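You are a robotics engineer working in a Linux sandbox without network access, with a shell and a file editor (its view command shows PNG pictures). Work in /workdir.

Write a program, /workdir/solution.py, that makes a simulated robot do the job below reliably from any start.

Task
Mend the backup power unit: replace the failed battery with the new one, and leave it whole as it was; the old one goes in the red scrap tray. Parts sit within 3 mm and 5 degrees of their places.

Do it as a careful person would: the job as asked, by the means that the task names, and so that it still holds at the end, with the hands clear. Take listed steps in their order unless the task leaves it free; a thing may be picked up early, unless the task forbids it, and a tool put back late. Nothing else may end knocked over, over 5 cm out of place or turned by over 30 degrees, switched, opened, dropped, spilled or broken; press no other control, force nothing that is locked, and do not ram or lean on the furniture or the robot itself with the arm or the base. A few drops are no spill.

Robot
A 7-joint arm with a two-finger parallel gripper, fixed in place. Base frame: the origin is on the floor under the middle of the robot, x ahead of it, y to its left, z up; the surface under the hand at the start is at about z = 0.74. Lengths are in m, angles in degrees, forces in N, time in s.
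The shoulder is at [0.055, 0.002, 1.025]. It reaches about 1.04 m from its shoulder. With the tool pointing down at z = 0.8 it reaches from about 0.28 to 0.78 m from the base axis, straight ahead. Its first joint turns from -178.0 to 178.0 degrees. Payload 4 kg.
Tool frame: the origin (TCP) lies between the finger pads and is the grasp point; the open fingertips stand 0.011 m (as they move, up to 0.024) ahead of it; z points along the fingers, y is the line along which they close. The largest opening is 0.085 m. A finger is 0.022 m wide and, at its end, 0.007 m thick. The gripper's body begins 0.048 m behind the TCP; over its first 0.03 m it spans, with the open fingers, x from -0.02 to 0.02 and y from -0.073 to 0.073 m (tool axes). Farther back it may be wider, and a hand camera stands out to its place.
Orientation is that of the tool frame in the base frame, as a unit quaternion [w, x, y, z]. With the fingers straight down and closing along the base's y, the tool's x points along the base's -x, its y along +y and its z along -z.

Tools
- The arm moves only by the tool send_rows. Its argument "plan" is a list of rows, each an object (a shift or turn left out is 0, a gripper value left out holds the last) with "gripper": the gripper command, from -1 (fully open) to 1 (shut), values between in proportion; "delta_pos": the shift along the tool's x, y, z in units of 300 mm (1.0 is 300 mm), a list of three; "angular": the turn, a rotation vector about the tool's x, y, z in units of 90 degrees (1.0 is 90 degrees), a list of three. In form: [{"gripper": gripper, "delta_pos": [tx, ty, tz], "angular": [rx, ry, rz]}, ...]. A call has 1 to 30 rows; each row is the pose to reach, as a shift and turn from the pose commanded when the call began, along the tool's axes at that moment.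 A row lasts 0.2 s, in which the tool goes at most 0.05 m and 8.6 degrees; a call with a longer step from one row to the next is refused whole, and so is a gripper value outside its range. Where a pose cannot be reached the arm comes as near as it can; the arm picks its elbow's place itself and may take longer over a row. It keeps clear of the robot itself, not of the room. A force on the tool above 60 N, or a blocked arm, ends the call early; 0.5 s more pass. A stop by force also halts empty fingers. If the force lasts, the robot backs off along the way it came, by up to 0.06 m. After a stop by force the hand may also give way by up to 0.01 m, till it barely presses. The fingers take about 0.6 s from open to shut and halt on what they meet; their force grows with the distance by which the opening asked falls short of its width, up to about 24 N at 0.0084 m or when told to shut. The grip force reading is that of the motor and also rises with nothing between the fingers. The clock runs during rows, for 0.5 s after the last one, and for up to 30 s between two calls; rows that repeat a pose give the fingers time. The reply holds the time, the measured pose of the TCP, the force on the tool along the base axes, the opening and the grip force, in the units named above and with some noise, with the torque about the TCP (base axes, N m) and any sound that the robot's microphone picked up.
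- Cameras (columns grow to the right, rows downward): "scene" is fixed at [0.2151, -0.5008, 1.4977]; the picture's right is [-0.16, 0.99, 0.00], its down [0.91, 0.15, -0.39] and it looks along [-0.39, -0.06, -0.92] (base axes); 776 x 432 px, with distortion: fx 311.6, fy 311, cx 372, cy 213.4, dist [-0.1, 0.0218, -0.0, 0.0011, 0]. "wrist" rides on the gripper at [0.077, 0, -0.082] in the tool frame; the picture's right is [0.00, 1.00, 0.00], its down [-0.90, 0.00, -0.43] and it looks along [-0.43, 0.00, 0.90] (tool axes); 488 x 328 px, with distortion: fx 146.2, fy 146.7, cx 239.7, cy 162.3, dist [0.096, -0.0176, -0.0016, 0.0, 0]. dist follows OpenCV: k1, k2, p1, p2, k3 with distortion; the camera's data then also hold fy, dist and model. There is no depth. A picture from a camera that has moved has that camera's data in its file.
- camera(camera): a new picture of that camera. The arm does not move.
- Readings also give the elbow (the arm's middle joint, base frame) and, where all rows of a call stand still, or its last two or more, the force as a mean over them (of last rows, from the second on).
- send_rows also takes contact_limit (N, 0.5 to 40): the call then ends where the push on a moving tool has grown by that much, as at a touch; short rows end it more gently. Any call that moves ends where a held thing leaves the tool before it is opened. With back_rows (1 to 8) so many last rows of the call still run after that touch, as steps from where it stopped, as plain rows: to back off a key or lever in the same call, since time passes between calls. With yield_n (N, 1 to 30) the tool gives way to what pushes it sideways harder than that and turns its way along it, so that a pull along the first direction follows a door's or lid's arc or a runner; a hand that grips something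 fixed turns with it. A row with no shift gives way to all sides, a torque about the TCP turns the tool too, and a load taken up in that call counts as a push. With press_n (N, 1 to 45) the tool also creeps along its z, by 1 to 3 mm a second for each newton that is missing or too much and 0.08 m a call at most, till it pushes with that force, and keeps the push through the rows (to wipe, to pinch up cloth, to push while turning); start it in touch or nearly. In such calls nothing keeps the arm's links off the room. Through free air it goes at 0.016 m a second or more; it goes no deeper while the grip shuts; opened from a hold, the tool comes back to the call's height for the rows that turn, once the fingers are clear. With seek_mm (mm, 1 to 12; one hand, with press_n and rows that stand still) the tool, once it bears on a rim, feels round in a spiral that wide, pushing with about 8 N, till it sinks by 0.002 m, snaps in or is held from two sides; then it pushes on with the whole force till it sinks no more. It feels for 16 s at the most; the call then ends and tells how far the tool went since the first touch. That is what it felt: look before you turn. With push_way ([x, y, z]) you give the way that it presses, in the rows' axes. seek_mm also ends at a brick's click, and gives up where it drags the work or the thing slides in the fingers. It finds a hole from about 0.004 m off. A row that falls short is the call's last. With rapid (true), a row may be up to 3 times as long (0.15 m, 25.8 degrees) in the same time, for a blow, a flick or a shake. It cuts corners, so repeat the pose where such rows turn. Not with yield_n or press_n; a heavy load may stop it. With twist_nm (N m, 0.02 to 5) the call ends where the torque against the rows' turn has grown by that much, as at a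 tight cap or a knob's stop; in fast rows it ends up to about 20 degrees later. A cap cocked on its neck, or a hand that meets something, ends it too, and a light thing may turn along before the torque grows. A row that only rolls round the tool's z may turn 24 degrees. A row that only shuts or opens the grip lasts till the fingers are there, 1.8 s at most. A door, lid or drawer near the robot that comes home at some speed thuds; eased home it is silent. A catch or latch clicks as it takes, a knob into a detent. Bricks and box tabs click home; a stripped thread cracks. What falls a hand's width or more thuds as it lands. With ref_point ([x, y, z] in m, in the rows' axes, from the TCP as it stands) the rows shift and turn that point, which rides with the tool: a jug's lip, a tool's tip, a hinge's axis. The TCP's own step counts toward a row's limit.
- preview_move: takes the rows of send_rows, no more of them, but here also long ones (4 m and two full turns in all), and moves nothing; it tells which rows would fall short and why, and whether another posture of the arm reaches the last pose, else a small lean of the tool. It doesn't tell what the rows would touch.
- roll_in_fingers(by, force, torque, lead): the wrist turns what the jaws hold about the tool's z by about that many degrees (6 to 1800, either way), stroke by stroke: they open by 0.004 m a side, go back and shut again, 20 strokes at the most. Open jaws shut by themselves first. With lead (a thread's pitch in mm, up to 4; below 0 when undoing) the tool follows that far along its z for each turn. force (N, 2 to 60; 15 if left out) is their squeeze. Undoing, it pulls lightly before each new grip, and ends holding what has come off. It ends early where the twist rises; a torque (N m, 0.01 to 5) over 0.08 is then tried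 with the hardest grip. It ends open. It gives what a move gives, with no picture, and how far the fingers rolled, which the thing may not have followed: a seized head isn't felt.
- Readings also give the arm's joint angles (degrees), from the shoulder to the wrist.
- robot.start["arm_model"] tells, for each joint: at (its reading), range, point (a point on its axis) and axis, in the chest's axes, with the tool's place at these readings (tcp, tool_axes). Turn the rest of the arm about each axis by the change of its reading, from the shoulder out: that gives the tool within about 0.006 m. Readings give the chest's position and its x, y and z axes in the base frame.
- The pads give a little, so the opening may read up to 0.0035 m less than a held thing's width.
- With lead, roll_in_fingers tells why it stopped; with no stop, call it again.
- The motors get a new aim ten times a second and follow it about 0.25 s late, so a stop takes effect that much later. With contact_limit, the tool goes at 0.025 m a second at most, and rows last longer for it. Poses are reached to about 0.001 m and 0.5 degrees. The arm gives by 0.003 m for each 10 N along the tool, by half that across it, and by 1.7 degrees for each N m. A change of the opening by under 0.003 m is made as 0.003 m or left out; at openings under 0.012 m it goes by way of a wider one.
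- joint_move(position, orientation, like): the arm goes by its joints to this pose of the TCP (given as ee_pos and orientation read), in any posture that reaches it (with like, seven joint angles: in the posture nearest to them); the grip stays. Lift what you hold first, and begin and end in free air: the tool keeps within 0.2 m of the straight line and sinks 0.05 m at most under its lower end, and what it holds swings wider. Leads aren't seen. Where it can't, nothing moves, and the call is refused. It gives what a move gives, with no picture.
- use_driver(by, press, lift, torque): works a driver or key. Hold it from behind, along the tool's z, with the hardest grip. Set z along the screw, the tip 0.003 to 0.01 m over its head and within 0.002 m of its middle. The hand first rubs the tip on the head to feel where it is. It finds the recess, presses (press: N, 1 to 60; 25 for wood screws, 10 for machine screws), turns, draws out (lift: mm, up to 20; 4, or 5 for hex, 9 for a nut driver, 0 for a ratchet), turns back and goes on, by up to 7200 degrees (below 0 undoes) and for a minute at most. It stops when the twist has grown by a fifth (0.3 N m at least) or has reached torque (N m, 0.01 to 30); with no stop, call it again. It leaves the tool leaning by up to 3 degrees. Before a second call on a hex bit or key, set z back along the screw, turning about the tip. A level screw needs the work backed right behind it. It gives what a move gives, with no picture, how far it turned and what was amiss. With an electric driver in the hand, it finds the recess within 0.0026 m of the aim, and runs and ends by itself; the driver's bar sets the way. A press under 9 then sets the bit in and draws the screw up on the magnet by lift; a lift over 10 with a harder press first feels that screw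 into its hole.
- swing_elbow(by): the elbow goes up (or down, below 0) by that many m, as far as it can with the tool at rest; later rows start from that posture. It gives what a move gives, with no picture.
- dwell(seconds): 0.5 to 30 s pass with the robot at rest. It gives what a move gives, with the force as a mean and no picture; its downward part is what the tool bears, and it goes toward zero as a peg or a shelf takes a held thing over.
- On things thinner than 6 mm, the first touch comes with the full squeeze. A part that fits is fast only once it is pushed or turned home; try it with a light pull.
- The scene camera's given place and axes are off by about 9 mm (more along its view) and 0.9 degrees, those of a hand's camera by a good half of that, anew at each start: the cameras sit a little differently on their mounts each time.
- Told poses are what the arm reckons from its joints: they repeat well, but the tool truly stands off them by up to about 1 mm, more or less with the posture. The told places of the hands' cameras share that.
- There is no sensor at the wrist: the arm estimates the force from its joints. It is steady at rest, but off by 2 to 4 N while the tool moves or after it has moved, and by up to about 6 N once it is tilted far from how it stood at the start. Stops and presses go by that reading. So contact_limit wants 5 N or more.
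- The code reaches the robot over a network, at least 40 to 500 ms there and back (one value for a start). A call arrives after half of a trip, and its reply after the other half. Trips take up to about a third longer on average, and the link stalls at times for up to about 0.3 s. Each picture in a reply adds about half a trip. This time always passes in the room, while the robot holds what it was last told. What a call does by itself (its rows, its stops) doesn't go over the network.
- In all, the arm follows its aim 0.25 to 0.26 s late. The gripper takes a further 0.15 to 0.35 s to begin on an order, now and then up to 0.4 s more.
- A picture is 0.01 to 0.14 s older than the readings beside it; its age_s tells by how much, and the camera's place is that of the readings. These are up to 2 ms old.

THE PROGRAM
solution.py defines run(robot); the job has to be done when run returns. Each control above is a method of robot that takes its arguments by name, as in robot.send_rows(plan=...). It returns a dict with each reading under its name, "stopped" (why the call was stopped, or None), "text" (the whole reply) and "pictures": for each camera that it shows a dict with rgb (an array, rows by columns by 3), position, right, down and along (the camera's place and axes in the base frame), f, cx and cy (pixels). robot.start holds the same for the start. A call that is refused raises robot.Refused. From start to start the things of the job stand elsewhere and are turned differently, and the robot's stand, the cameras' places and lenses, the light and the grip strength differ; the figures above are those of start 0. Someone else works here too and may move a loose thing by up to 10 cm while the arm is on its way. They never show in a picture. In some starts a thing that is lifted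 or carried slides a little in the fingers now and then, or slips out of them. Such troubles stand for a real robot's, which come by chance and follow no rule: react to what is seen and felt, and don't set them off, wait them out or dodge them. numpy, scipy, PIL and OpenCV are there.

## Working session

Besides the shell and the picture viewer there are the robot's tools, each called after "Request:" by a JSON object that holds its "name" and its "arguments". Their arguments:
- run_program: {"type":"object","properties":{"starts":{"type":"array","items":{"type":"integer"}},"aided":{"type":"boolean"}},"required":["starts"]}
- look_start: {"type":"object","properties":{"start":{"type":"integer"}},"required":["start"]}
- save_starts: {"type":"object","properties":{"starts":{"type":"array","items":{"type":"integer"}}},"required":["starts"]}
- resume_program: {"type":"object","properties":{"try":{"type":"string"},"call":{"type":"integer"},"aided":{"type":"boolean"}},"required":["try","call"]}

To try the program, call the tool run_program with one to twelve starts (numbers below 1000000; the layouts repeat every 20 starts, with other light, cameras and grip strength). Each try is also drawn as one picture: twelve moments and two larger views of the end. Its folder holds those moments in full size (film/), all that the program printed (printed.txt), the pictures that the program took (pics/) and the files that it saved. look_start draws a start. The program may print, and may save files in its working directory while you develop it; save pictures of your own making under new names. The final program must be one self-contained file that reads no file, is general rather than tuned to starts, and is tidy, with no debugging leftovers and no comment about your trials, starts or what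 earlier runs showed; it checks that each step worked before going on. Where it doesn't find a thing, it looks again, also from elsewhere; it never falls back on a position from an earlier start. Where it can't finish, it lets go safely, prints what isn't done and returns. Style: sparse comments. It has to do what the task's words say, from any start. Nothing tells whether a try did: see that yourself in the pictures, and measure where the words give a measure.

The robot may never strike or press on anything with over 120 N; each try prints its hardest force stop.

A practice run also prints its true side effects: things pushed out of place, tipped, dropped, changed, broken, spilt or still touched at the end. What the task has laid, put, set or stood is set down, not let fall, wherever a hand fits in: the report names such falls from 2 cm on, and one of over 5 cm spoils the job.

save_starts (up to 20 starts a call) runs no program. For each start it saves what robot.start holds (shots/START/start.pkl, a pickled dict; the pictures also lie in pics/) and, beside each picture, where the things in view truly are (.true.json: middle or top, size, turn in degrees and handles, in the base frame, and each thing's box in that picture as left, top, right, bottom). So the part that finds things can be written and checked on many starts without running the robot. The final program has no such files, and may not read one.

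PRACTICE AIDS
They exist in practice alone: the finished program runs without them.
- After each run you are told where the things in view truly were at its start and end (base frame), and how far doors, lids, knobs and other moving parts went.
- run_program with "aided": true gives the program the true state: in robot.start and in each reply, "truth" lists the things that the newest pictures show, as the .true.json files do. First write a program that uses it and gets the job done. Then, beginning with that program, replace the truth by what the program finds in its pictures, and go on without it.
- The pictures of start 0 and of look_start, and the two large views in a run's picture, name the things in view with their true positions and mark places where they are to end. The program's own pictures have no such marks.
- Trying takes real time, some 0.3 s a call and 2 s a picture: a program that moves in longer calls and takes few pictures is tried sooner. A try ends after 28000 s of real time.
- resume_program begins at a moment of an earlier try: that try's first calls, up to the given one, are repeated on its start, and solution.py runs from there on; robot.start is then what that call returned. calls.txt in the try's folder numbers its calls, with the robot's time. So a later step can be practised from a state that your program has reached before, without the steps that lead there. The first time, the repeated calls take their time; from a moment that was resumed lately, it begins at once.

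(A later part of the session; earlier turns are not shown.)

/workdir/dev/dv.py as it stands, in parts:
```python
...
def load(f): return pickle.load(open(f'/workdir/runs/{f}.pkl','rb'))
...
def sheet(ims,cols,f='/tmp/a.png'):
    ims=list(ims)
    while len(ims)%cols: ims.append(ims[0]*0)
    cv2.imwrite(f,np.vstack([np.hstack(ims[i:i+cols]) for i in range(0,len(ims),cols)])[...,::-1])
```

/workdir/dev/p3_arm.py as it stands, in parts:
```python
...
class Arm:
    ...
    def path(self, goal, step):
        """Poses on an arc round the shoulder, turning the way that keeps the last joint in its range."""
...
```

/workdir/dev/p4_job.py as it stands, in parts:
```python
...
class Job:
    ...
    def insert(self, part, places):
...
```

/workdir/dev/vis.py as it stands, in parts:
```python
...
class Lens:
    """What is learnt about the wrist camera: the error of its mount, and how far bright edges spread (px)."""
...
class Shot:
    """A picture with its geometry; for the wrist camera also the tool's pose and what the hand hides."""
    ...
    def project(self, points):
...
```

```bash
cd /workdir/dev; cat p4_job.py
```

```text
# ---------------------------------------------------------------- the job

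TOUCH = 12


class Job:
    def __init__(self, robot):
        self.robot, self.arm, self.lens = robot, Arm(robot), Lens()
        self.floor = MAT_Z
        self.at = {}
        self.seated = set()
        self.held, self.grip = None, None
        self.free_mat = None

    # ------------------------------------------------------------ looking

    def look(self):
        """A wrist picture; the place of a held part in the fingers is measured in it, and the part masked."""
        shot = Shot(self.robot.camera(camera='wrist')['pictures']['wrist'], self.lens, self.arm.gap)
        self.arm.tool = shot.tool
        if self.held:
            self.measure_grip(shot)
            for box in self.held.boxes:
                shot.hide(apply(shot.tool @ self.grip, corners(*box)))
        return shot

    def measure_grip(self, shot):
        edges, T = self.held.edges, shot.tool @ self.grip
        fit = max((Fit([shot], edges, shifted(T, dz=dz), IN_JAWS) for dz in (0, -0.005, -0.01, 0.005)),
                  key=lambda fit: fit.hits)
        if near(fit.pose, T, 0.0012, 1.5):
            fit = Fit([shot], edges, T, UNMOVED, radii=(3, 2, 1.5))
        if fit.holds(0.5):
            self.grip = inv(shot.tool) @ fit.pose

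    def masked(self, shot, model):
        """The shot without the tops of the other known things, which hide what lies on the mat behind them."""
        shot = copy.copy(shot)
        shot.free = shot.free.copy()
        for other, T in self.at.items():
            if other not in (model, TRAY, self.held) and other not in self.seated:
                shot.hide(apply(T, other.face), grow=3)
        return shot

    def in_unit(self, T):
        x, y, _ = apply(inv(self.at[UNIT]), T[:3, 3])
        return abs(x - 0.0386) < 0.11 and abs(y) < 0.06

    def in_tray(self, T, margin=0.0):
        return TRAY in self.at and np.all(abs(apply(inv(self.at[TRAY]), T[:3, 3])[:2]) < np.array((0.069, 0.049)) - margin)

    def put_down_as(self, model, T):
        """Note where a thing is; what sits in the unit moves with it."""
        if model is UNIT:
            for part in self.seated:
                self.at[part] = T @ inv(self.at[UNIT]) @ self.at[part]
        elif model.symmetric and model in self.at and abs(wrap(yaw_of(T) - yaw_of(self.at[model]))) > 90:
            T = T @ pose(yaw=180)
        self.at[model] = T

    def looks_of(self, model):
        return UNIT_CLOSED if model is UNIT and (COVER in self.seated or UNIT not in self.at) else model

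    def track(self, shot, model):
        """Refine a thing's pose, if the shot shows it about where it was."""
        T = self.at[model]
        view = shot if self.in_unit(T) else self.masked(shot, model)
        fit = Fit([view], self.looks_of(model).edges, T, FLAT, radii=(8, 5, 3, 2, 1.5))
        if fit.holds():
            self.put_down_as(model, fit.pose)
        return fit.holds()

    def spot(self, shot, model, place, half):
        """Search a shot for a thing within a window round a place."""
        looks = self.looks_of(model)
        windows = [(shot if model is UNIT else self.masked(shot, model), at_height(place, self.floor - model.bottom), half)]
        if isinstance(model, Part):
            home = self.at[UNIT] @ model.home
            windows += [(shot, home, (0.04, 0.04)), (shot, at_height(home, self.floor + RIM - model.bottom), (0.15, 0.15))]
        best, found = 1.25, None
        for view, frame, size in windows:
            for score, T in search(view, looks, frame, size):
                if isinstance(model, Part) and (view is shot) != self.in_unit(T):
                    continue
                if isinstance(model, Part) and self.in_tray(T):
                    T = shifted(T, dz=0.004)
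                fit = Fit([view], looks.edges, T, FLAT)
                if fit.holds(0.5, 0.002) and score + fit.good > best:
                    best, found = score + fit.good, fit.pose
        if found is not None:
            self.put_down_as(model, found)
        return found is not None

    def sight(self, shot, model):
        return self.track(shot, model) or self.spot(shot, model, self.at[model], (0.14, 0.14))

    def look_over(self, point, height=0.24, turn=0):
        """Look at the mat from above a point, the camera on the far side."""
        T = pose((point[0], point[1], self.floor + height))
        self.travel(self.arm.within_reach(tool_down(T[:3, 3], self.arm.azimuth(T) + turn)), None if self.held else MAX_GAP)
        return self.look()

    def locate(self, model):
        """Find a thing, from one viewpoint after another."""
        views = [(self.at[model][:3, 3], 0.2, 0)] if model in self.at else []
        views += [(apply(self.at[UNIT], (x, y, 0)), 0.24, turn)
                  for y, turn in ((0.05, 0), (0.13, 70), (-0.03, -70)) for x in (0.03, -0.2, 0.26)]
        for view in views:
            if self.spot(self.look_over(*view), model, self.at[UNIT], (0.55, 0.35)):
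                return
        raise GiveUp(f'the {model.name} is nowhere to be seen')

    def mat_middle(self, shots):
        """The middle of the largest green area within reach, or None."""
        frame, half, step = pose((*self.arm.shoulder[:2], self.floor)), (1.0, 1.0), 0.01
        green = False
        for shot in shots:
            rgb, valid, points = shot.from_above(frame, half, step)
            green = green | (valid & (colour_map(rgb, 'green') > 0.5))
        green &= abs(np.linalg.norm(points - frame[:3, 3], axis=-1) - 0.6) < 0.35
        count, labels, stats, _ = cv2.connectedComponentsWithStats(cv2.dilate(green.astype(np.uint8), np.ones((5, 5))))
        if count > 1 and stats[1:, 4].max() > 100:
            return points[labels == 1 + np.argmax(stats[1:, 4])].mean(0)

    def find_unit(self):
        pictures = self.robot.start['pictures']
        shots = [Shot(pictures['scene']), Shot(pictures['wrist'], self.lens)]
        self.arm.square_up()
        here = self.arm.azimuth(self.arm.tool)
        sweep = [apply(pose(self.arm.shoulder, here + turn), (0.5, 0, 0)) for turn in (0, -45, -90, 45, 90)]
        for place in [None, None] + [p for spot in sweep for p in (spot, None)]:
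            height = 0.24 if place is None else 0.33
            place = self.mat_middle(shots) if place is None else place
            if place is not None:
                shots.append(self.look_over(place, height))
                if self.spot(shots[-1], UNIT, pose(place), (0.45, 0.45)):
                    return
        raise GiveUp('the power unit is nowhere to be seen')

    def calibrate(self):
        """Look at the unit from three sides and fit it together with the camera's mount; gives the widest view."""
        for _ in range(4):
            middle = apply(self.at[UNIT], (0.035, 0, 0))
            shots = [self.look_over(middle, 0.17, -100), self.look_over(apply(self.at[UNIT], (0.02, 0.04, 0))),
                     self.look_over(middle, 0.15, 100)]
            start = self.at[UNIT]
            fit = Fit(shots, UNIT_CLOSED.edges, start, FLAT, radii=(14, 10, 6, 4, 2.5, 1.5), calibrate=True)
            if fit.holds(0.75):
                self.put_down_as(UNIT, fit.pose)
                return shots[1]
            self.lens.error = np.zeros(6)
            if not self.spot(shots[-1], UNIT, start, (0.14, 0.14)):
                self.locate(UNIT)
        raise GiveUp('the pictures of the power unit do not agree')

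    def map_mat(self, shot):
        """Note how far each point of the mat is from anything that is not bare mat."""
        frame, half, step = self.at[UNIT], np.array((0.45, 0.25)), 0.005
        rgb, valid, _ = shot.from_above(frame, half, step)
        behind = ~self.masked(shot, None).from_above(frame, half, step)[1]
        bare = (valid & (behind | (colour_map(rgb, 'green') > 0.3))).astype(np.uint8)
        room = cv2.distanceTransform(np.pad(bare, 1), cv2.DIST_L2, 3)[1:-1, 1:-1] * step
        self.free_mat = lambda points: map_coordinates(room, ((apply(inv(frame), points)[:, :2] + half) / step).T[::-1], order=1).min()

    def survey(self):
        self.find_unit()
        self.at.update({part: self.at[UNIT] @ part.home for part in (COVER, PLUG, OLD)})
        self.seated = {COVER, PLUG, OLD}
        shot = self.calibrate()
        self.map_mat(shot)
        for model in (TRAY, NEW):
            if not self.spot(shot, model, self.at[UNIT], (0.45, 0.25)):
                self.locate(model)

    # ------------------------------------------------------------ planning

    def clearance(self, points, but):
        return min([model.distance(T, points) for model, T in self.at.items() if model is not but]
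                   + [points[:, 2].min() - self.floor])

    def plan_grasp(self, part, goals):
        """The hand's pose in the part's frame and its opening, chosen to suit both the pick and the goal."""
        shifts, raises = ((0, 0.01, -0.01, 0.02, -0.02), (0, 0.003, 0.007)) if not part.catch else ((0, 0.012, -0.012), (0,))
        options = [(0.5 * flip / 180 + 0.06 * abs(lean) + 80 * abs(dx) + 200 * dz + (slack < part.slack), flip, lean, dx, dz, slack)
                   for flip in (0, 180) for lean in ((0, 6, -6) if part.catch else (0, 7, -7, 14, -14, 20, -20))
                   for dx in shifts for dz in raises for slack in (part.slack, 0.006)]
        best = (np.inf,)
        for cost, flip, lean, dx, dz, slack in sorted(options):
            if cost >= best[0]:
                break
            tip = pose((dx, 0, part.tip_z + dz + 0.011 * np.sin(np.radians(abs(lean)))), flip)
            grasp, gap = tip @ tool_down((0, 0, 0), 0, lean) @ pose((0, 0, -tip_ahead(part.width))), part.width + slack
            cost += self.awkward(part, self.at[part], inv(grasp), gap)
            if cost < best[0]:
                cost += self.best_goal(part, goals, inv(grasp))[0]
                best = min(best, (cost, grasp, gap), key=lambda option: option[0])
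        return best[1:]

    def awkward(self, part, T, grip, gap):
        """How awkward it is to have a part in hand at T: out of reach, near a joint's limit, or close to something."""
        tool = T @ inv(grip)
        room = self.clearance(apply(tool, hand_points(round(gap, 3))), part)
        return (1000 * max(self.arm.overreach(self.above(tool, part, grip)), 0) + 0.3 * max(abs(self.arm.roll(tool)) - 150, 0)
                + 2000 * max(0.003 - room, 0) + 30 * max(0.012 - room, 0))

    def best_goal(self, part, goals, grip):
        best = (np.inf,)
        for cost, T in goals:
            if cost < best[0]:
                best = min(best, (cost + self.awkward(part, T, grip, part.width + part.slack), T), key=lambda goal: goal[0])
        return best

    def parking(self, part):
        """Free places on the mat near the unit, with their costs."""
        home, places = self.at[UNIT] @ part.home, []
        for x, y in itertools.product(np.arange(-0.3, 0.36, 0.02), np.arange(-0.155, 0.17, 0.01)):
            T = at_height(shifted(home, *(self.at[UNIT][:2, :2] @ (x, y))), self.floor - part.bottom)
            rim = apply(T, part.face)
            edge_room = self.free_mat(rim)
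            if edge_room > 0.004:
                room = min(model.distance(U, rim) - (0 if model in (UNIT, TRAY) else 0.025)
                           for model, U in self.at.items() if model is not part and model not in self.seated)
                if room > 0.005:
                    places.append((5 * np.hypot(x, y) + 60 * max(0.03 - room, 0) + 40 * max(0.02 - edge_room, 0), T))
        if not places:
            raise GiveUp(f'there is no free place for the {part.name}')
        return sorted(places, key=lambda place: place[0])[:12]

    def tray_places(self, part):
        tray = self.at[TRAY]
        flip = 180 * (abs(wrap(yaw_of(tray) - yaw_of(self.at[part]))) > 90)
        return sorted(((70 * np.hypot(x, y), tray @ pose((x, y, 0.004 - part.bottom), flip))
                       for x in (0, -0.01, 0.01) for y in (0, -0.016, 0.016)), key=lambda place: place[0])

    def home_place(self, part):
        return [(0, self.at[UNIT] @ part.home)]

    # ------------------------------------------------------------ moving

    def above(self, tool, part=None, grip=None):
        """The tool's pose, raised until the fingers and a part in them pass over all things."""
        top = max([apply(T, model.points)[:, 2].max() for model, T in self.at.items() if model is not part]
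                  + [self.floor + RIM])
        low = apply(tool @ grip, part.points)[:, 2].min() if part else tool[2, 3] - 0.025
        return shifted(tool, dz=max(top + 0.022 - low, 0))

    def rise(self):
        goal = self.above(self.arm.aim, self.held, self.grip)
        if goal[2, 3] > self.arm.aim[2, 3] + 0.006:
            self.arm.go(goal, 0.02 if self.held else 0.04)

    def travel(self, tool, gap=None):
        """Go over all things to the place above a pose."""
        self.rise()
        self.arm.go(self.above(tool, self.held, self.grip), 0.03 if self.held else 0.045, gap)

    def lower(self, tool, limit=TOUCH):
        """Line up over a pose and go down to it; tells whether nothing was met on the way."""
        self.arm.settle(at_height(tool, self.arm.aim[2, 3]))
        return self.arm.move(tool, 0.005, contact_limit=limit)

    def release(self):
        part, self.held = self.held, None
        self.at[part] = self.arm.tool @ self.grip
        self.arm.open(part.width + part.slack)
        self.rise()

    def pick(self, part, places):
        for _ in range(5):
            planned = self.at[part]
            grasp, gap = self.plan_grasp(part, places(part))
            self.travel(planned @ grasp, gap)
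            shot = self.look()
            if part in self.seated:
                if not self.sight(shot, UNIT):
                    self.locate(UNIT)
                    continue
                if part is OLD:
                    self.track(shot, part)
            elif not self.sight(shot, part):
                self.locate(part)
                continue
            if near(planned, self.at[part], 0.006, 4):
                break
        else:
            raise Trouble(f'the {part.name} does not stay in sight')

        planned = self.at[part]
        if not self.lower(planned @ grasp):
            raise Trouble(f'the hand met something on its way to the {part.name}')
        if self.sight(self.look(), part) and not near(planned, self.at[part], 0.004, 4):
            raise Trouble(f'the {part.name} has moved')
        self.arm.settle(self.at[part] @ grasp)
        if not self.arm.close_on(part.width):
            self.arm.open(gap)
            raise Trouble(f'the fingers missed the {part.name}')
        self.held, self.grip = part, inv(self.arm.tool) @ self.at[part]
        self.seated.discard(part)
        self.arm.go(shifted(self.arm.aim, dz=part.entry + 0.012), 0.006)

    def lay(self, part, places):
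        """Set the held part down on the mat or in the tray."""
        for _ in range(4):
            planned = self.best_goal(part, places(part), self.grip)[1]
            self.travel(planned @ inv(self.grip))
            shot = self.look()
            if places == self.tray_places and not self.sight(shot, TRAY):
                self.locate(TRAY)
                continue
            goal = self.best_goal(part, places(part), self.grip)[1]
            if near(planned, goal, 0.025, 15):
                break
        else:
            raise Trouble(f'the place for the {part.name} does not stay in sight')
        if not self.lower(shifted(goal @ inv(self.grip), dz=-0.003), 9):
            self.look()
        if (self.arm.tool @ self.grip)[2, 3] > goal[2, 3] + 0.005:
            self.rise()
            if places == self.parking:
                self.map_mat(self.look_over(self.at[UNIT][:3, 3]))
            raise Trouble(f'something is in the way of the {part.name}')
        self.release()
        if not self.sight(self.look(), part):
            self.locate(part)
        if self.in_unit(self.at[part]) or places == self.tray_places and not self.in_tray(self.at[part], 0.015):
            raise Trouble(f'the {part.name} is not where it was set down')

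    def seat(self, part):
        """The tool's pose with the held part at home."""
        return self.at[UNIT] @ part.home @ inv(self.grip)

    def line_up(self, part):
        """Bring the held part just over its seat."""
        for _ in range(4):
            planned = self.seat(part)
            self.travel(planned)
            if not self.sight(self.look(), UNIT):
                self.locate(UNIT)
            elif near(at_height(planned, 0), at_height(self.seat(part), 0), 0.01, 5):
                break
        else:
            raise Trouble('the power unit does not stay in sight')
        for _ in range(3):
            planned = shifted(self.seat(part), dz=part.entry + 0.004)
            self.lower(planned)
            self.track(self.look(), UNIT)
            goal = shifted(self.seat(part), dz=part.entry + 0.004)
            if near(planned, goal, 0.002, 1.5) and near(self.arm.tool, goal, 0.003, 2):
                self.arm.settle(goal)
                return
        raise Trouble(f'the {part.name} does not get to its seat')

    def press_home(self, part, feel):
        snapped = False
        if feel:
            snapped = self.arm.feel_in(24 if part.catch else 10)
        elif part.catch:
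            snapped = self.arm.push(self.seat(part)[2, 3] - 0.013)
        else:
            self.arm.move(at_height(self.arm.aim, self.seat(part)[2, 3] - 0.004), 0.004, contact_limit=TOUCH)
        if not snapped:
            self.look()
        standing = self.arm.tool[2, 3] - self.seat(part)[2, 3]
        if part.catch and not snapped and standing < part.entry / 2:
            snapped = self.arm.push(self.seat(part)[2, 3] - 0.02)
        return snapped if part.catch else standing < 0.004

    def insert(self, part, places):
        for attempt in range(4):
            self.line_up(part)
            if self.press_home(part, feel=attempt % 2 == 1):
                break
            self.arm.go(shifted(self.arm.aim, dz=part.entry + 0.01), 0.006)
        else:
            raise Trouble(f'the {part.name} does not go in')
        self.release()
        self.seated.add(part)
        shot = self.look()
        self.sight(shot, UNIT)
        self.at[part] = home = self.at[UNIT] @ part.home
        if self.sight(shot, part) and not near(self.at[part], home, 0.0025, 3):
            self.seated.discard(part)
            raise Trouble(f'the {part.name} is not at home')

    def transfer(self, part, put, places):
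        """Pick a part and put it in one of the places, starting over where a step fails."""
        for _ in range(8):
            try:
                if not self.held:
                    self.pick(part, places)
                put(part, places)
                return
            except Lost:
                print(f'The {part.name} left the fingers.')
                self.held, self.at[part] = None, pose((self.arm.tool @ self.grip)[:3, 3], yaw_of(self.arm.tool @ self.grip))
                self.rise()
                self.locate(part)
            except Trouble as trouble:
                print(f'Trying again: {trouble}.')
                self.rise()
        raise GiveUp(f'the {part.name} could not be put in its place')

    def let_go(self):
        """Set down what is held, and lift the hand clear."""
        try:
            if self.held:
                self.lay(self.held, self.parking)
        except (Trouble, GiveUp):
            if self.held and self.arm.width:
                self.arm.move(shifted(self.arm.tool, dz=-0.25), 0.005, contact_limit=9)
                self.release()
        self.held = None
        self.arm.move(self.arm.within_reach(at_height(self.arm.tool, max(self.arm.tool[2, 3], self.floor + 0.22))))


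def run(robot):
    job = Job(robot)
    steps = [('find the unit, the tray and the new battery', job.survey),
             ('take the cover off', lambda: job.transfer(COVER, job.lay, job.parking)),
             ('pull the link plug', lambda: job.transfer(PLUG, job.lay, job.parking)),
             ('put the failed battery in the tray', lambda: job.transfer(OLD, job.lay, job.tray_places)),
             ('put the new battery in', lambda: job.transfer(NEW, job.insert, job.home_place)),
             ('put the link plug back', lambda: job.transfer(PLUG, job.insert, job.home_place)),
             ('put the cover back', lambda: job.transfer(COVER, job.insert, job.home_place))]
    for i, (_, step) in enumerate(steps):
        try:
            step()
        except (Trouble, GiveUp, robot.Refused) as reason:
            print(f'Stopped: {reason}. Not done: ' + '; '.join(name for name, _ in steps[i:]) + '.')
            break
    else:
        print('The battery is replaced and the unit is whole again.')
    job.let_go()
```

```bash
cd /workdir/dev; cat harness.py; cat dv.py; ls ../runs
```

```text
# ======== development harness ========
import pickle, time, traceback
np.set_printoptions(precision=2, suppress=True, linewidth=220)
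_run = run
_S = {'n': 0, 'truth': {}, 'job': None}
_NAMES = {'battery cover': COVER, 'battery link plug': PLUG, 'failed battery': OLD, 'new battery': NEW, 'backup power unit': UNIT, 'red scrap tray': TRAY}


def _truth(reply):
    for t in reply.get('truth') or []:
        if t['name'] in _NAMES and 'centre' in t:
            m = _NAMES[t['name']]; c = np.array(t['centre']); y = t['yaw']
            if m is UNIT: T = at_height(pose(c, y + 180) @ pose((-0.0386, 0, 0)), MAT_Z)
            elif m is TRAY: T = at_height(pose(c, y + 180), MAT_Z)
            else: T = pose(c, y + (180 if m in (OLD, NEW) else 90 if m is PLUG else 0))
            _S['truth'][m] = (T, t['tilt'], _S['n'])


def _rel(T):
    job = _S['job']
    if UNIT not in job.at: return '%s y%.0f' % (np.round(T[:3, 3] * 1000), yaw_of(T))
    D = inv(job.at[UNIT]) @ T
    return '(%.1f %.1f %.1f y%.1f t%.1f)' % (*(D[:3, 3] * 1000), yaw_of(D), min(tilt_of(D), 180 - tilt_of(D)))


def _err(m, T):
    if m not in _S['truth'] or _S['truth'][m][2] != _S['n']: return ''
    G, tilt, _ = _S['truth'][m]
    dy = wrap(yaw_of(T) - yaw_of(G))
    if m.symmetric: dy = (dy + 90) % 180 - 90
    d = (T[:3, 3] - G[:3, 3]) * 1000
    return 'err(%.1f %.1f %.1f y%.1f T%d)%s' % (*d, dy, tilt, ' !!!' if max(abs(d)) > 2.5 or abs(dy) > 2 else '')


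class _Robot:
    def __init__(s, r): s.r = r; s.start = r.start; s.Refused = r.Refused; s.calls = 0
    def __getattr__(s, name):
        def call(**k):
            reply = getattr(s.r, name)(**k); s.calls += 1
            job = _S['job']
            if name == 'camera':
                _S['n'] += 1; _truth(reply)
                pickle.dump(dict(pictures=reply['pictures'], truth=reply.get('truth'), gap=job.arm.gap, lens=(job.lens.error, job.lens.spread),
                                 at={m.name: T for m, T in job.at.items()}, seated=[m.name for m in job.seated],
                                 held=job.held and job.held.name, grip=job.grip), open('s%03d.pkl' % _S['n'], 'wb'))
                D = Shot(reply['pictures']['wrist']).tool
                print('  #%d shot %d' % (s.calls, _S['n']), (D[:3, 3] - job.arm.tool[:3, 3]) * 1000, Rotation.from_matrix(D[:3, :3] @ job.arm.tool[:3, :3].T).as_rotvec(degrees=True))
            else:
                T = pose(reply['ee_pos'] + job.arm.offset); T[:3, :3] = Rotation.from_quat(np.roll(reply['orientation'], -1)).as_matrix()
                print('  #%d t%.0f n%d' % (s.calls, reply['clock'], len(k.get('plan', []))), ' '.join('%s=%s' % (a[:4], b) for a, b in k.items() if a not in ('plan', 'position', 'orientation', 'like')), _rel(T),
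                      'F', reply['contact_force'], 'gap', reply['finger_gap'], reply['grasp_force'], 'j7 %.0f' % reply['joint angles'][6], reply.get('heard') or '', (reply['stopped'] or '')[:70])
            return reply
        return call


def _wrap(cls, name, show):
    f = getattr(cls, name)
    def g(self, *a, **k):
        t = time.process_time(); r = f(self, *a, **k); show(self, a, r, time.process_time() - t); return r
    setattr(cls, name, g)


def _before(cls, name):
    f = getattr(cls, name)
    def g(self, *a, **k):
        print('==', name, getattr(a[0], 'name', '') if a else ''); return f(self, *a, **k)
    setattr(cls, name, g)


_fit = Fit.__init__
def _fit2(self, *a, **k):
    _fit(self, *a, **k); _S['fit'] = self
Fit.__init__ = _fit2
_fs = lambda: 'good %.2f/%d dev %.2f' % (_S['fit'].good, _S['fit'].hits, max(_S['fit'].deviation[:2]) * 1000)
_wrap(Job, 'track', lambda j, a, r, t: print('     track', a[1].name, r, _fs(), _rel(j.at[a[1]]) if a[1] is not UNIT else '[%.1f %.1f y%.2f]' % (*(j.at[UNIT][:2, 3] * 1000), yaw_of(j.at[UNIT])), _err(a[1], j.at[a[1]])))
_wrap(Job, 'spot', lambda j, a, r, t: print('     spot', a[1].name, r, '%.1fs' % t, (_rel(j.at[a[1]]), _err(a[1], j.at[a[1]])) if r else ''))
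_wrap(Job, 'measure_grip', lambda j, a, r, t: print('     grip', _fs(), j.grip[:3, 3] * 1000, Rotation.from_matrix(j.grip[:3, :3]).as_euler('ZYX', degrees=True), _rel(a[0].tool @ j.grip), _err(j.held, a[0].tool @ j.grip)))
_wrap(Job, 'calibrate', lambda j, a, r, t: print('     calib', _fs(), j.lens.error * 1000, '%.2f' % j.lens.spread, _S['fit'].deviation[6:] * 1000, _err(UNIT, j.at[UNIT])))
_wrap(Job, 'plan_grasp', lambda j, a, r, t: print('     grasp', r[0][:3, 3] * 1000, Rotation.from_matrix(r[0][:3, :3]).as_euler('ZYX', degrees=True), r[1], '%.1fs' % t))
for _n in ('survey', 'pick', 'lay', 'insert', 'locate', 'press_home', 'let_go'): _before(Job, _n)
_init = Job.__init__
def _init2(self, robot):
    _S['job'] = self; _init(self, robot)
Job.__init__ = _init2


def run(robot):
    import builtins, io
    out = open('log.txt', 'w')
    def log(*a, **k):
        builtins.print(*a, file=out); out.flush()
        if a and isinstance(a[0], str) and a[0][:1] not in ' =': builtins.print(*a)
    globals()['print'] = log
    try:
        _run(_Robot(robot))
    except Exception:
        print(traceback.format_exc())
from vis import *
import pickle,time,json,glob
np.set_printoptions(precision=2,suppress=True,linewidth=200)
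def load(f): return pickle.load(open(f'/workdir/runs/{f}.pkl','rb'))
NAMES={'battery cover':COVER,'battery link plug':PLUG,'failed battery':OLD,'new battery':NEW,'backup power unit':UNIT,'red scrap tray':TRAY}
def true_poses(truth):
    out={}
    for t in truth:
        if t['name'] in NAMES and 'centre' in t:
            m=NAMES[t['name']]; c=np.array(t['centre']); y=t['yaw']
            if m is UNIT: out['unit']=at_height(pose(c,y+180)@pose((-0.0386,0,0)),MAT_Z)
            elif m is TRAY: out['tray']=at_height(pose(c,y+180),MAT_Z)
            else: out[m.name]=pose(c,y+(180 if m in (OLD,NEW) else 0))
    return out
def err(T,G,sym=False):
    dy=wrap(yaw_of(T)-yaw_of(G))
    if sym: dy=(dy+90)%180-90
    return np.r_[(T[:3,3]-G[:3,3])*1000,dy,tilt_of(T)]
def draw(s,edges,T,sc=2,radius=1.5):
    im=cv2.resize(np.clip(s.rgb*1.15,0,255).astype(np.uint8),None,fx=sc,fy=sc,interpolation=cv2.INTER_CUBIC)
    m=cv2.resize(s.free,None,fx=sc,fy=sc,interpolation=0); cs,_=cv2.findContours(m,cv2.RETR_LIST,cv2.CHAIN_APPROX_NONE); cv2.drawContours(im,cs,-1,(255,0,255),1)
    for ed,T in zip(edges,T):
        e=Edges(s,ed,T,radius); r=e.misses(T)
        for p,q,k in zip(e.pixels,s.project(apply(T,e.points)),r):
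            cv2.circle(im,tuple(np.round((q+.5)*sc-.5).astype(int)),1,(0,255,0) if abs(k)<0.9 else (255,0,0),-1)
    return im
def sheet(ims,cols,f='/tmp/a.png'):
    ims=list(ims)
    while len(ims)%cols: ims.append(ims[0]*0)
    cv2.imwrite(f,np.vstack([np.hstack(ims[i:i+cols]) for i in range(0,len(ims),cols)])[...,::-1])
002_start1
003_start1
004_start1
005_start1
006_start6
007_start6
008_start3
009_start1
010_start1
011_start0
011_start12
011_start14
011_start2
011_start4
011_start8
```

```bash
cd /workdir/runs/011_start2; ls; grep -n "shot 2[6-9]\|shot 3[0-9]" log.txt | head -20; sed -n '/== pick link plug/,$p' log.txt | sed -n '60,130p'
```

```text
calls.txt
film
film.png
log.txt
pics
printed.txt
s001.pkl
s002.pkl
s003.pkl
s004.pkl
s005.pkl
s006.pkl
s007.pkl
s008.pkl
s009.pkl
s010.pkl
s011.pkl
s012.pkl
s013.pkl
s014.pkl
s015.pkl
s016.pkl
s017.pkl
s018.pkl
s019.pkl
s020.pkl
s021.pkl
s022.pkl
s023.pkl
s024.pkl
s025.pkl
s026.pkl
s027.pkl
s028.pkl
s029.pkl
s030.pkl
s031.pkl
s032.pkl
s033.pkl
s034.pkl
s035.pkl
s036.pkl
s037.pkl
s038.pkl
s039.pkl
s040.pkl
s041.pkl
s042.pkl
s043.pkl
s044.pkl
s045.pkl
s046.pkl
s047.pkl
solution.py
119:  #78 shot 26 [-0.36 -0.04 -0.14] [-0.08  0.03 -0.02]
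123:  #80 shot 27 [-0.34 -0.24 -0.16] [-0.09  0.01 -0.03]
129:  #83 shot 28 [-0.29  0.07  0.05] [-0.01  0.02 -0.03]
133:  #86 shot 29 [-0.33 -0.14 -0.73] [-0.03  0.02 -0.06]
139:  #88 shot 30 [-0.35  0.18 -0.42] [-0.11 -0.1  -0.01]
143:  #91 shot 31 [-0.01  0.2  -0.3 ] [-0.07 -0.02  0.08]
154:  #97 shot 32 [-0.19  0.18 -0.43] [-0.08 -0.03 -0.03]
159:  #99 shot 33 [-0.21 -0.18 -0.34] [-0.01 -0.07  0.08]
163:  #102 shot 34 [-0.09  0.1  -0.13] [-0.   -0.08 -0.03]
174:  #109 shot 35 [-0.04  0.04 -0.17] [-0.07  0.05  0.06]
178:  #112 shot 36 [-0.17 -0.07 -0.47] [-0.02  0.01  0.  ]
189:  #119 shot 37 [-0.12  0.33 -0.41] [-0.04 -0.02 -0.01]
193:  #122 shot 38 [-0.25  0.14 -0.38] [-0.07  0.    0.  ]
204:  #129 shot 39 [-0.5   0.09 -0.25] [-0.08 -0.06  0.07]
  #71 shot 25 [ 0.06  0.39 -0.31] [-0.13  0.06 -0.08]
     track new battery True good 1.00/40 dev 0.18 (-196.0 95.6 26.0 y159.5 t0.0) err(0.4 0.7 0.0 y-0.3 T0)
  #72 t124 n2  (-195.6 95.4 53.3 y159.8 t0.3) F [0.4, -1.3, 1.0] gap 0.0536 0.1 j7 -50  
  #73 t126 n1  (-195.8 95.1 53.5 y159.3 t0.3) F [0.9, -3.5, 1.6] gap 0.0428 20.8 j7 -50  
  #74 t128 n7  (-195.7 96.3 87.4 y159.3 t0.3) F [0.0, -0.4, -5.9] gap 0.0428 21.7 j7 -54  
== insert new battery
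  #75 t130 n5  (-195.4 95.8 151.9 y159.3 t0.3) F [0.6, -1.4, -6.0] gap 0.0428 22.1 j7 -59  
  #76 t135 n23  (-42.4 11.4 151.1 y-37.1 t0.2) F [-1.6, -1.2, -5.4] gap 0.0428 21.8 j7 57  
  #77 t137 n6  (-0.9 0.4 151.9 y-0.2 t0.3) F [-0.4, -2.6, -4.8] gap 0.0428 21.3 j7 85  
  #78 shot 26 [-0.36 -0.04 -0.14] [-0.08  0.03 -0.02]
     grip good 1.00/35 dev 0.26 [ 0.34  0.56 27.41] [ -0.13  -0.23 179.8 ] (-0.8 0.2 124.3 y-0.1 t0.2) err(0.8 -0.3 0.3 y0.0 T0)
     track power unit True good 0.94/92 dev 0.19 [449.3 -308.6 y45.07] err(0.6 -0.3 0.0 y0.1 T0)
  #79 t141 n15 cont=12 (-0.9 0.6 85.6 y-0.1 t0.3) F [-0.1, -1.6, -5.3] gap 0.0428 21.8 j7 85  
  #80 shot 27 [-0.34 -0.24 -0.16] [-0.09  0.01 -0.03]
     grip good 1.00/35 dev 0.26 [ 0.35  0.56 27.36] [ -0.11  -0.29 179.81] (-1.0 0.2 58.1 y-0.1 t0.2) err(1.4 -1.2 0.1 y0.0 T0)
     track power unit True good 0.89/72 dev 0.18 [449.4 -309.1 y45.13] err(0.7 -0.8 0.0 y0.1 T0)
  #81 t142 n2  (-0.7 0.9 85.7 y-0.2 t0.3) F [-0.1, -1.7, -5.2] gap 0.0428 22.1 j7 85  
== press_home new battery
  #82 t145 n9 cont=12 (-0.5 -0.4 59.7 y-0.2 t0.5) F [0.0, 0.6, 5.5] gap 0.0428 22.1 j7 85  
  #83 shot 28 [-0.29  0.07  0.05] [-0.01  0.02 -0.03]
     grip good 1.00/34 dev 0.26 [ 0.53  0.57 27.3 ] [ -0.12  -0.37 179.81] (0.1 -0.6 32.4 y-0.1 t0.1) err(0.9 -0.4 0.4 y0.0 T0)
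  #84 t146 n1  (-0.5 -0.4 60.0 y-0.4 t0.5) F [-0.2, -0.5, 1.0] gap 0.0536 0.0 j7 85  
  #85 t148 n3  (-0.5 0.7 119.8 y-0.2 t0.5) F [0.4, -0.8, 0.1] gap 0.0536 0.2 j7 85  
  #86 shot 29 [-0.33 -0.14 -0.73] [-0.03  0.02 -0.06]
     track power unit True good 0.98/110 dev 0.15 [449.6 -308.7 y45.10] err(0.9 -0.4 0.0 y0.1 T0)
     track new battery True good 1.00/40 dev 0.25 (-0.4 -0.4 32.0 y-0.2 t0.0) err(1.7 -0.3 0.0 y-0.1 T0)
== pick link plug
     grasp [ 0.    0.   23.26] [  0.   0. 180.] 0.034 0.0s
  #87 t151 n13  (149.8 128.3 122.0 y-89.7 t0.3) F [-0.6, -1.7, 0.1] gap 0.0336 0.0 j7 -14  
  #88 shot 30 [-0.35  0.18 -0.42] [-0.11 -0.1  -0.01]
     track link plug True good 0.93/28 dev 0.55 (150.1 129.5 12.5 y-90.0 t0.1) err(-1.2 2.0 1.5 y0.1 T0)
  #89 t152 n2  (150.1 129.0 121.8 y-90.2 t0.3) F [0.7, -1.3, 1.2] gap 0.0336 0.1 j7 -14  
  #90 t157 n19 cont=12 (149.9 130.1 35.2 y-90.2 t0.3) F [-0.8, -1.0, 2.9] gap 0.0336 0.0 j7 -8  
  #91 shot 31 [-0.01  0.2  -0.3 ] [-0.07 -0.02  0.08]
     track link plug False good 0.00/0 dev 20.00 (150.1 129.5 12.5 y-90.0 t0.1) err(-49.2 -59.0 1.5 y-9.9 T90) !!!
     spot link plug False 0.1s 
  #92 t158 n1  (150.1 130.0 35.5 y-90.2 t0.3) F [-0.9, -1.0, 2.9] gap 0.0 17.5 j7 -8  
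  #93 t160 n2  (150.1 129.9 35.5 y-90.2 t0.3) F [-0.8, -1.0, 2.9] gap 0.0 17.8 j7 -8  
  #94 t161 n1  (150.1 130.0 35.5 y-90.2 t0.3) F [-0.8, -1.0, 2.9] gap 0.034 0.0 j7 -8  
Trying again: the fingers missed the link plug.
  #95 t162 n4  (149.8 129.8 122.8 y-90.2 t0.4) F [0.4, -1.2, 0.0] gap 0.034 0.0 j7 -14  
== pick link plug
     grasp [ 0.    0.   23.26] [  0.   0. 180.] 0.034 0.0s
  #96 t163 n2  (149.6 130.0 122.4 y-90.1 t0.3) F [0.5, -1.2, 0.0] gap 0.034 0.1 j7 -14  
  #97 shot 32 [-0.19  0.18 -0.43] [-0.08 -0.03 -0.03]
     track link plug False good 0.00/0 dev 20.00 (150.1 129.5 12.5 y-90.0 t0.1) err(-49.2 -59.0 1.5 y-9.9 T90) !!!
     spot link plug True 0.1s ('(227.7 137.4 11.4 y-93.4 t0.0)', 'err(0.0 1.5 0.4 y-13.3 T90) !!!')
     grasp [ 0.    0.   23.26] [  0.   0. 180.] 0.034 0.0s
  #98 t165 n3  (227.9 137.9 123.0 y-93.3 t0.3) F [0.1, -1.5, 1.7] gap 0.034 0.1 j7 -26  
  #99 shot 33 [-0.21 -0.18 -0.34] [-0.01 -0.07  0.08]
     track link plug True good 0.63/19 dev 0.59 (227.8 138.6 11.4 y-93.9 t0.0) err(-0.8 2.4 0.4 y-13.8 T90) !!!
  #100 t166 n2  (228.4 138.6 122.9 y-93.7 t0.1) F [-0.9, -1.0, 0.0] gap 0.034 0.1 j7 -26  
  #101 t171 n19 cont=12 (227.7 139.2 34.1 y-93.7 t0.3) F [0.3, -0.1, 3.2] gap 0.034 0.0 j7 -22  
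  #102 shot 34 [-0.09  0.1  -0.13] [-0.   -0.08 -0.03]
     track link plug True good 0.70/21 dev 0.63 (227.4 135.2 11.4 y-93.4 t0.0) err(1.3 -0.2 0.4 y-13.3 T90) !!!
  #103 t172 n2  (226.7 135.1 34.7 y-93.7 t0.1) F [-1.4, -0.1, 2.3] gap 0.034 0.1 j7 -22  
  #104 t173 n1  (226.9 135.1 34.8 y-93.3 t0.1) F [-1.7, 0.8, 1.4] gap 0.014 21.6 j7 -22  
  #105 t174 n2  (226.9 135.1 34.8 y-93.3 t0.1) F [-1.7, 0.7, 1.5] gap 0.014 21.4 j7 -22  
  #106 t175 n1  (226.9 135.1 34.8 y-93.3 t0.1) F [-1.9, 0.6, 1.2] gap 0.034 0.0 j7 -22  
Trying again: the fingers missed the link plug.
  #107 t177 n4  (226.9 135.6 123.4 y-93.3 t0.1) F [-0.9, -1.4, 0.3] gap 0.034 0.1 j7 -26  
== pick link plug
     grasp [ 0.    0.   23.26] [  0.   0. 180.] 0.034 0.0s
  #108 t178 n2  (226.9 135.6 122.9 y-93.3 t0.1) F [-0.9, -1.4, 0.3] gap 0.034 0.1 j7 -26  
  #109 shot 35 [-0.04  0.04 -0.17] [-0.07  0.05  0.06]
     track link plug True good 0.70/21 dev 0.91 (222.7 135.8 11.4 y-93.6 t0.0) err(1.7 -0.1 0.4 y-8.5 T90) !!!
  #110 t179 n2  (222.3 135.8 123.1 y-93.5 t0.3) F [1.1, -0.7, -0.3] gap 0.034 0.1 j7 -25  
  #111 t184 n19 cont=12 (222.9 136.1 34.2 y-93.5 t0.2) F [0.8, -0.7, 2.7] gap 0.034 0.1 j7 -21  
  #112 shot 36 [-0.17 -0.07 -0.47] [-0.02  0.01  0.  ]
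     track link plug True good 0.70/21 dev 0.67 (222.3 135.2 11.4 y-93.3 t0.0) err(1.7 -0.9 0.4 y-8.2 T90) !!!
  #113 t185 n2  (222.3 134.8 34.3 y-93.5 t0.3) F [-1.4, -0.5, 2.5] gap 0.034 0.1 j7 -20  
```

```bash
cd /workdir/dev; cat > /tmp/v1.py <<'E'
import sys; sys.path.insert(0,'/workdir/dev')
from dv import *
ims=[]
for n in (9,10,11,12,30,31,32,33,34):
    d=load('011_start2/s%03d'%n)
    im=cv2.resize(d['pictures']['wrist']['rgb'],None,fx=1.3,fy=1.3,interpolation=cv2.INTER_CUBIC)
    cv2.putText(im,str(n),(5,20),0,0.7,(255,0,0),2)
    ims.append(im)
    for t in d['truth']:
        if 'plug' in t['name']: print(n,t)
sheet(ims,3)
E
python3 /tmp/v1.py
```

```text
11 {'name': 'battery link plug', 'centre': [0.47, -0.286, 0.807], 'size': [0.022, 0.074, 0.023], 'yaw': -135.0, 'tilt': 0, 'foot_top_z': [0.796, 0.819]}
12 {'name': 'battery link plug', 'centre': [0.47, -0.286, 0.807], 'size': [0.022, 0.074, 0.023], 'yaw': -135.0, 'tilt': 0, 'foot_top_z': [0.796, 0.819]}
30 {'name': 'battery link plug', 'centre': [0.465, -0.113, 0.757], 'size': [0.022, 0.074, 0.023], 'yaw': -135.0, 'tilt': 0, 'foot_top_z': [0.746, 0.769]}
31 {'name': 'battery link plug', 'centre': [0.513, -0.052, 0.757], 'size': [0.022, 0.074, 0.023], 'yaw': -125.0, 'tilt': 90, 'foot_top_z': [0.746, 0.768]}
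32 {'name': 'battery link plug', 'centre': [0.513, -0.052, 0.757], 'size': [0.022, 0.074, 0.023], 'yaw': -125.0, 'tilt': 90, 'foot_top_z': [0.746, 0.768]}
33 {'name': 'battery link plug', 'centre': [0.513, -0.052, 0.757], 'size': [0.022, 0.074, 0.023], 'yaw': -125.0, 'tilt': 90, 'foot_top_z': [0.746, 0.768]}
34 {'name': 'battery link plug', 'centre': [0.513, -0.052, 0.757], 'size': [0.022, 0.074, 0.023], 'yaw': -125.0, 'tilt': 90, 'foot_top_z': [0.746, 0.768]}
```

View /tmp/a.png

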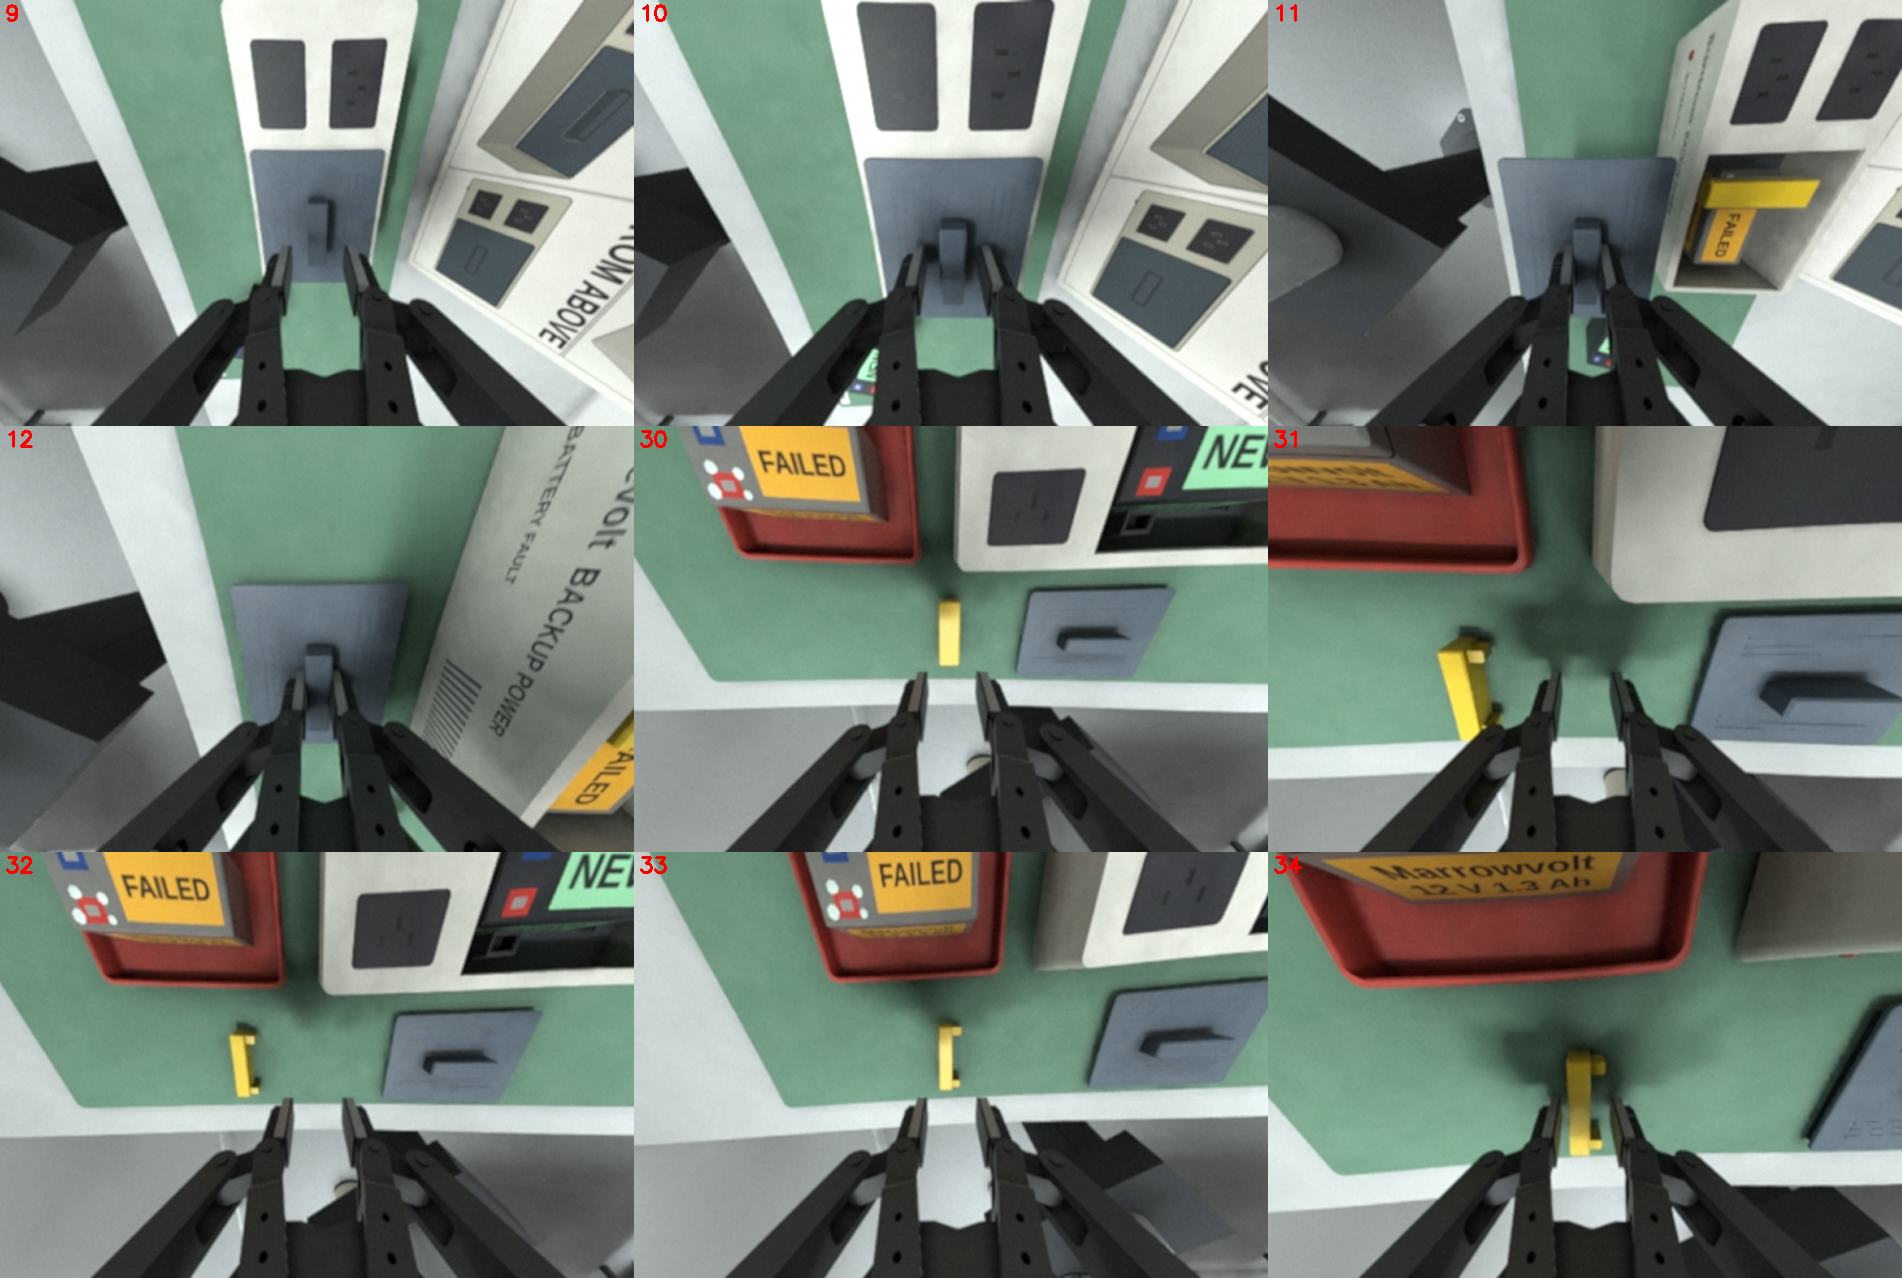

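```bash
cd /workdir/dev; grep -n "link plug" ../runs/011_start12/log.txt | sed -n '1,60p' | cut -c1-170; cat > /tmp/v2.py <<'E'
import sys; sys.path.insert(0,'/workdir/dev')
from dv import *
def shot_of(d):
    L=Lens(); L.error,L.spread=d['lens']
    return Shot(d['pictures']['wrist'],L,d['gap'])
ims=[]
for f in ('011_start2/s030','011_start2/s031','011_start2/s033','011_start2/s034','011_start12/s034','011_start12/s033','011_start12/s032','011_start12/s014'):
    d=load(f); s=shot_of(d)
    t=[t for t in d['truth'] if 'plug' in t['name']]
    if not t: continue
    c=s.project(np.array(t[0]['centre'])).astype(int)
    im=np.pad(d['pictures']['wrist']['rgb'],((80,80),(80,80),(0,0)))[c[1]+20:c[1]+140,c[0]+40:c[0]+120]
    ims.append(cv2.resize(im,None,fx=5,fy=5,interpolation=cv2.INTER_CUBIC))
sheet(ims,4)
E
python3 /tmp/v2.py
```

```text
45:== pick link plug
53:     track link plug True good 0.93/26 dev 0.54 (30.6 -0.0 61.5 y-90.3 t0.0) err(-1.3 0.9 0.5 y-0.6 T0)
57:== lay link plug
63:The link plug left the fingers.
65:== locate link plug
68:     spot link plug True 0.3s ('(-127.5 -2.3 11.5 y-90.1 t0.0)', 'err(-1.1 3.0 0.5 y-0.4 T0) !!!')
69:== pick link plug
73:     track link plug True good 0.97/29 dev 0.62 (-128.2 -2.0 11.5 y-90.3 t0.0) err(-1.9 2.8 0.5 y-0.6 T0) !!!
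77:     track link plug True good 1.00/30 dev 0.36 (-128.6 -3.5 11.5 y-90.1 t0.0) err(-1.2 1.4 0.5 y-0.4 T0)
81:== lay link plug
91:     track link plug True good 1.00/30 dev 0.56 (-128.2 -3.7 11.5 y-90.3 t0.1) err(-1.7 2.6 0.5 y-0.7 T0) !!!
150:== pick link plug
154:     track link plug True good 1.00/30 dev 0.55 (-127.7 -4.2 11.5 y-90.1 t0.1) err(-1.0 2.1 0.5 y-0.6 T0)
158:     track link plug True good 1.00/30 dev 0.34 (-128.3 -5.3 11.5 y-89.9 t0.1) err(-0.6 1.0 0.5 y-0.5 T0)
162:== insert link plug
174:== press_home link plug
181:     track link plug True good 0.93/28 dev 0.47 (31.0 4.4 61.5 y-90.7 t0.0) err(-4.0 4.0 0.5 y-1.0 T0) !!!
182:Trying again: the link plug is not at home.
183:== pick link plug
187:     track link plug True good 0.93/28 dev 0.50 (31.1 3.6 61.5 y-90.6 t0.0) err(-3.4 3.5 0.5 y-0.9 T0) !!!
191:     track link plug True good 0.97/29 dev 0.45 (31.1 0.8 61.5 y-90.4 t0.0) err(-1.4 1.5 0.5 y-0.7 T0)
195:== insert link plug
206:== press_home link plug
213:     track link plug True good 0.93/28 dev 0.48 (31.1 3.7 61.5 y-90.4 t0.0) err(-3.4 3.9 0.5 y-0.7 T0) !!!
214:Trying again: the link plug is not at home.
215:== pick link plug
219:     track link plug True good 0.93/28 dev 0.54 (30.7 3.7 61.5 y-90.5 t0.0) err(-3.7 3.7 0.5 y-0.8 T0) !!!
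223:     track link plug True good 1.00/30 dev 0.40 (30.7 0.5 61.5 y-90.4 t0.0) err(-1.4 1.3 0.5 y-0.7 T0)
227:== insert link plug
238:== press_home link plug
245:     track link plug True good 0.93/28 dev 0.47 (31.0 3.7 61.5 y-90.3 t0.0) err(-3.6 3.5 0.5 y-0.6 T0) !!!
246:Trying again: the link plug is not at home.
247:== pick link plug
251:     track link plug True good 0.90/27 dev 0.51 (31.3 3.6 61.5 y-90.4 t0.0) err(-3.3 3.7 0.5 y-0.7 T0) !!!
254:     track link plug True good 0.87/26 dev 0.39 (31.0 4.6 61.5 y-90.3 t0.0) err(-4.2 4.2 0.5 y-0.6 T0) !!!
258:== insert link plug
269:== press_home link plug
276:     track link plug True good 0.93/28 dev 0.49 (31.2 3.8 61.5 y-90.4 t0.0) err(-3.4 3.9 0.5 y-0.7 T0) !!!
277:Trying again: the link plug is not at home.
278:== pick link plug
282:     track link plug True good 0.93/28 dev 0.51 (31.5 3.7 61.5 y-90.3 t0.0) err(-3.1 3.9 0.5 y-0.7 T0) !!!
285:     track link plug True good 0.93/28 dev 0.51 (30.9 0.2 61.5 y-90.3 t0.0) err(-1.1 1.1 0.5 y-0.7 T0)
289:== insert link plug
300:== press_home link plug
307:     track link plug True good 0.90/27 dev 0.49 (31.1 4.5 61.5 y-90.2 t0.0) err(-4.0 4.3 0.5 y-0.6 T0) !!!
308:Trying again: the link plug is not at home.
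309:== pick link plug
313:     track link plug True good 0.93/28 dev 0.57 (31.0 0.4 61.5 y-90.4 t0.0) err(-1.3 1.3 0.5 y-0.7 T0)
317:     track link plug True good 0.93/28 dev 0.45 (31.0 0.1 61.5 y-90.3 t0.0) err(-1.0 1.2 0.5 y-0.7 T0)
320:== insert link plug
331:== press_home link plug
338:     track link plug True good 0.93/28 dev 0.50 (31.1 4.4 61.5 y-90.3 t0.0) err(-3.5 4.1 0.5 y-0.7 T0) !!!
339:Trying again: the link plug is not at home.
340:== pick link plug
344:     track link plug True good 0.93/28 dev 0.58 (30.9 0.2 61.5 y-90.3 t0.0) err(-0.7 1.0 0.5 y-0.6 T0)
348:     track link plug True good 0.93/28 dev 0.53 (30.6 1.0 61.5 y-90.2 t0.0) err(-1.4 1.3 0.5 y-0.5 T0)
352:== insert link plug
363:== press_home link plug
370:     track link plug True good 0.93/28 dev 0.47 (31.0 4.3 61.5 y-90.3 t0.0) err(-3.8 3.8 0.5 y-0.6 T0) !!!
371:Trying again: the link plug is not at home.
```

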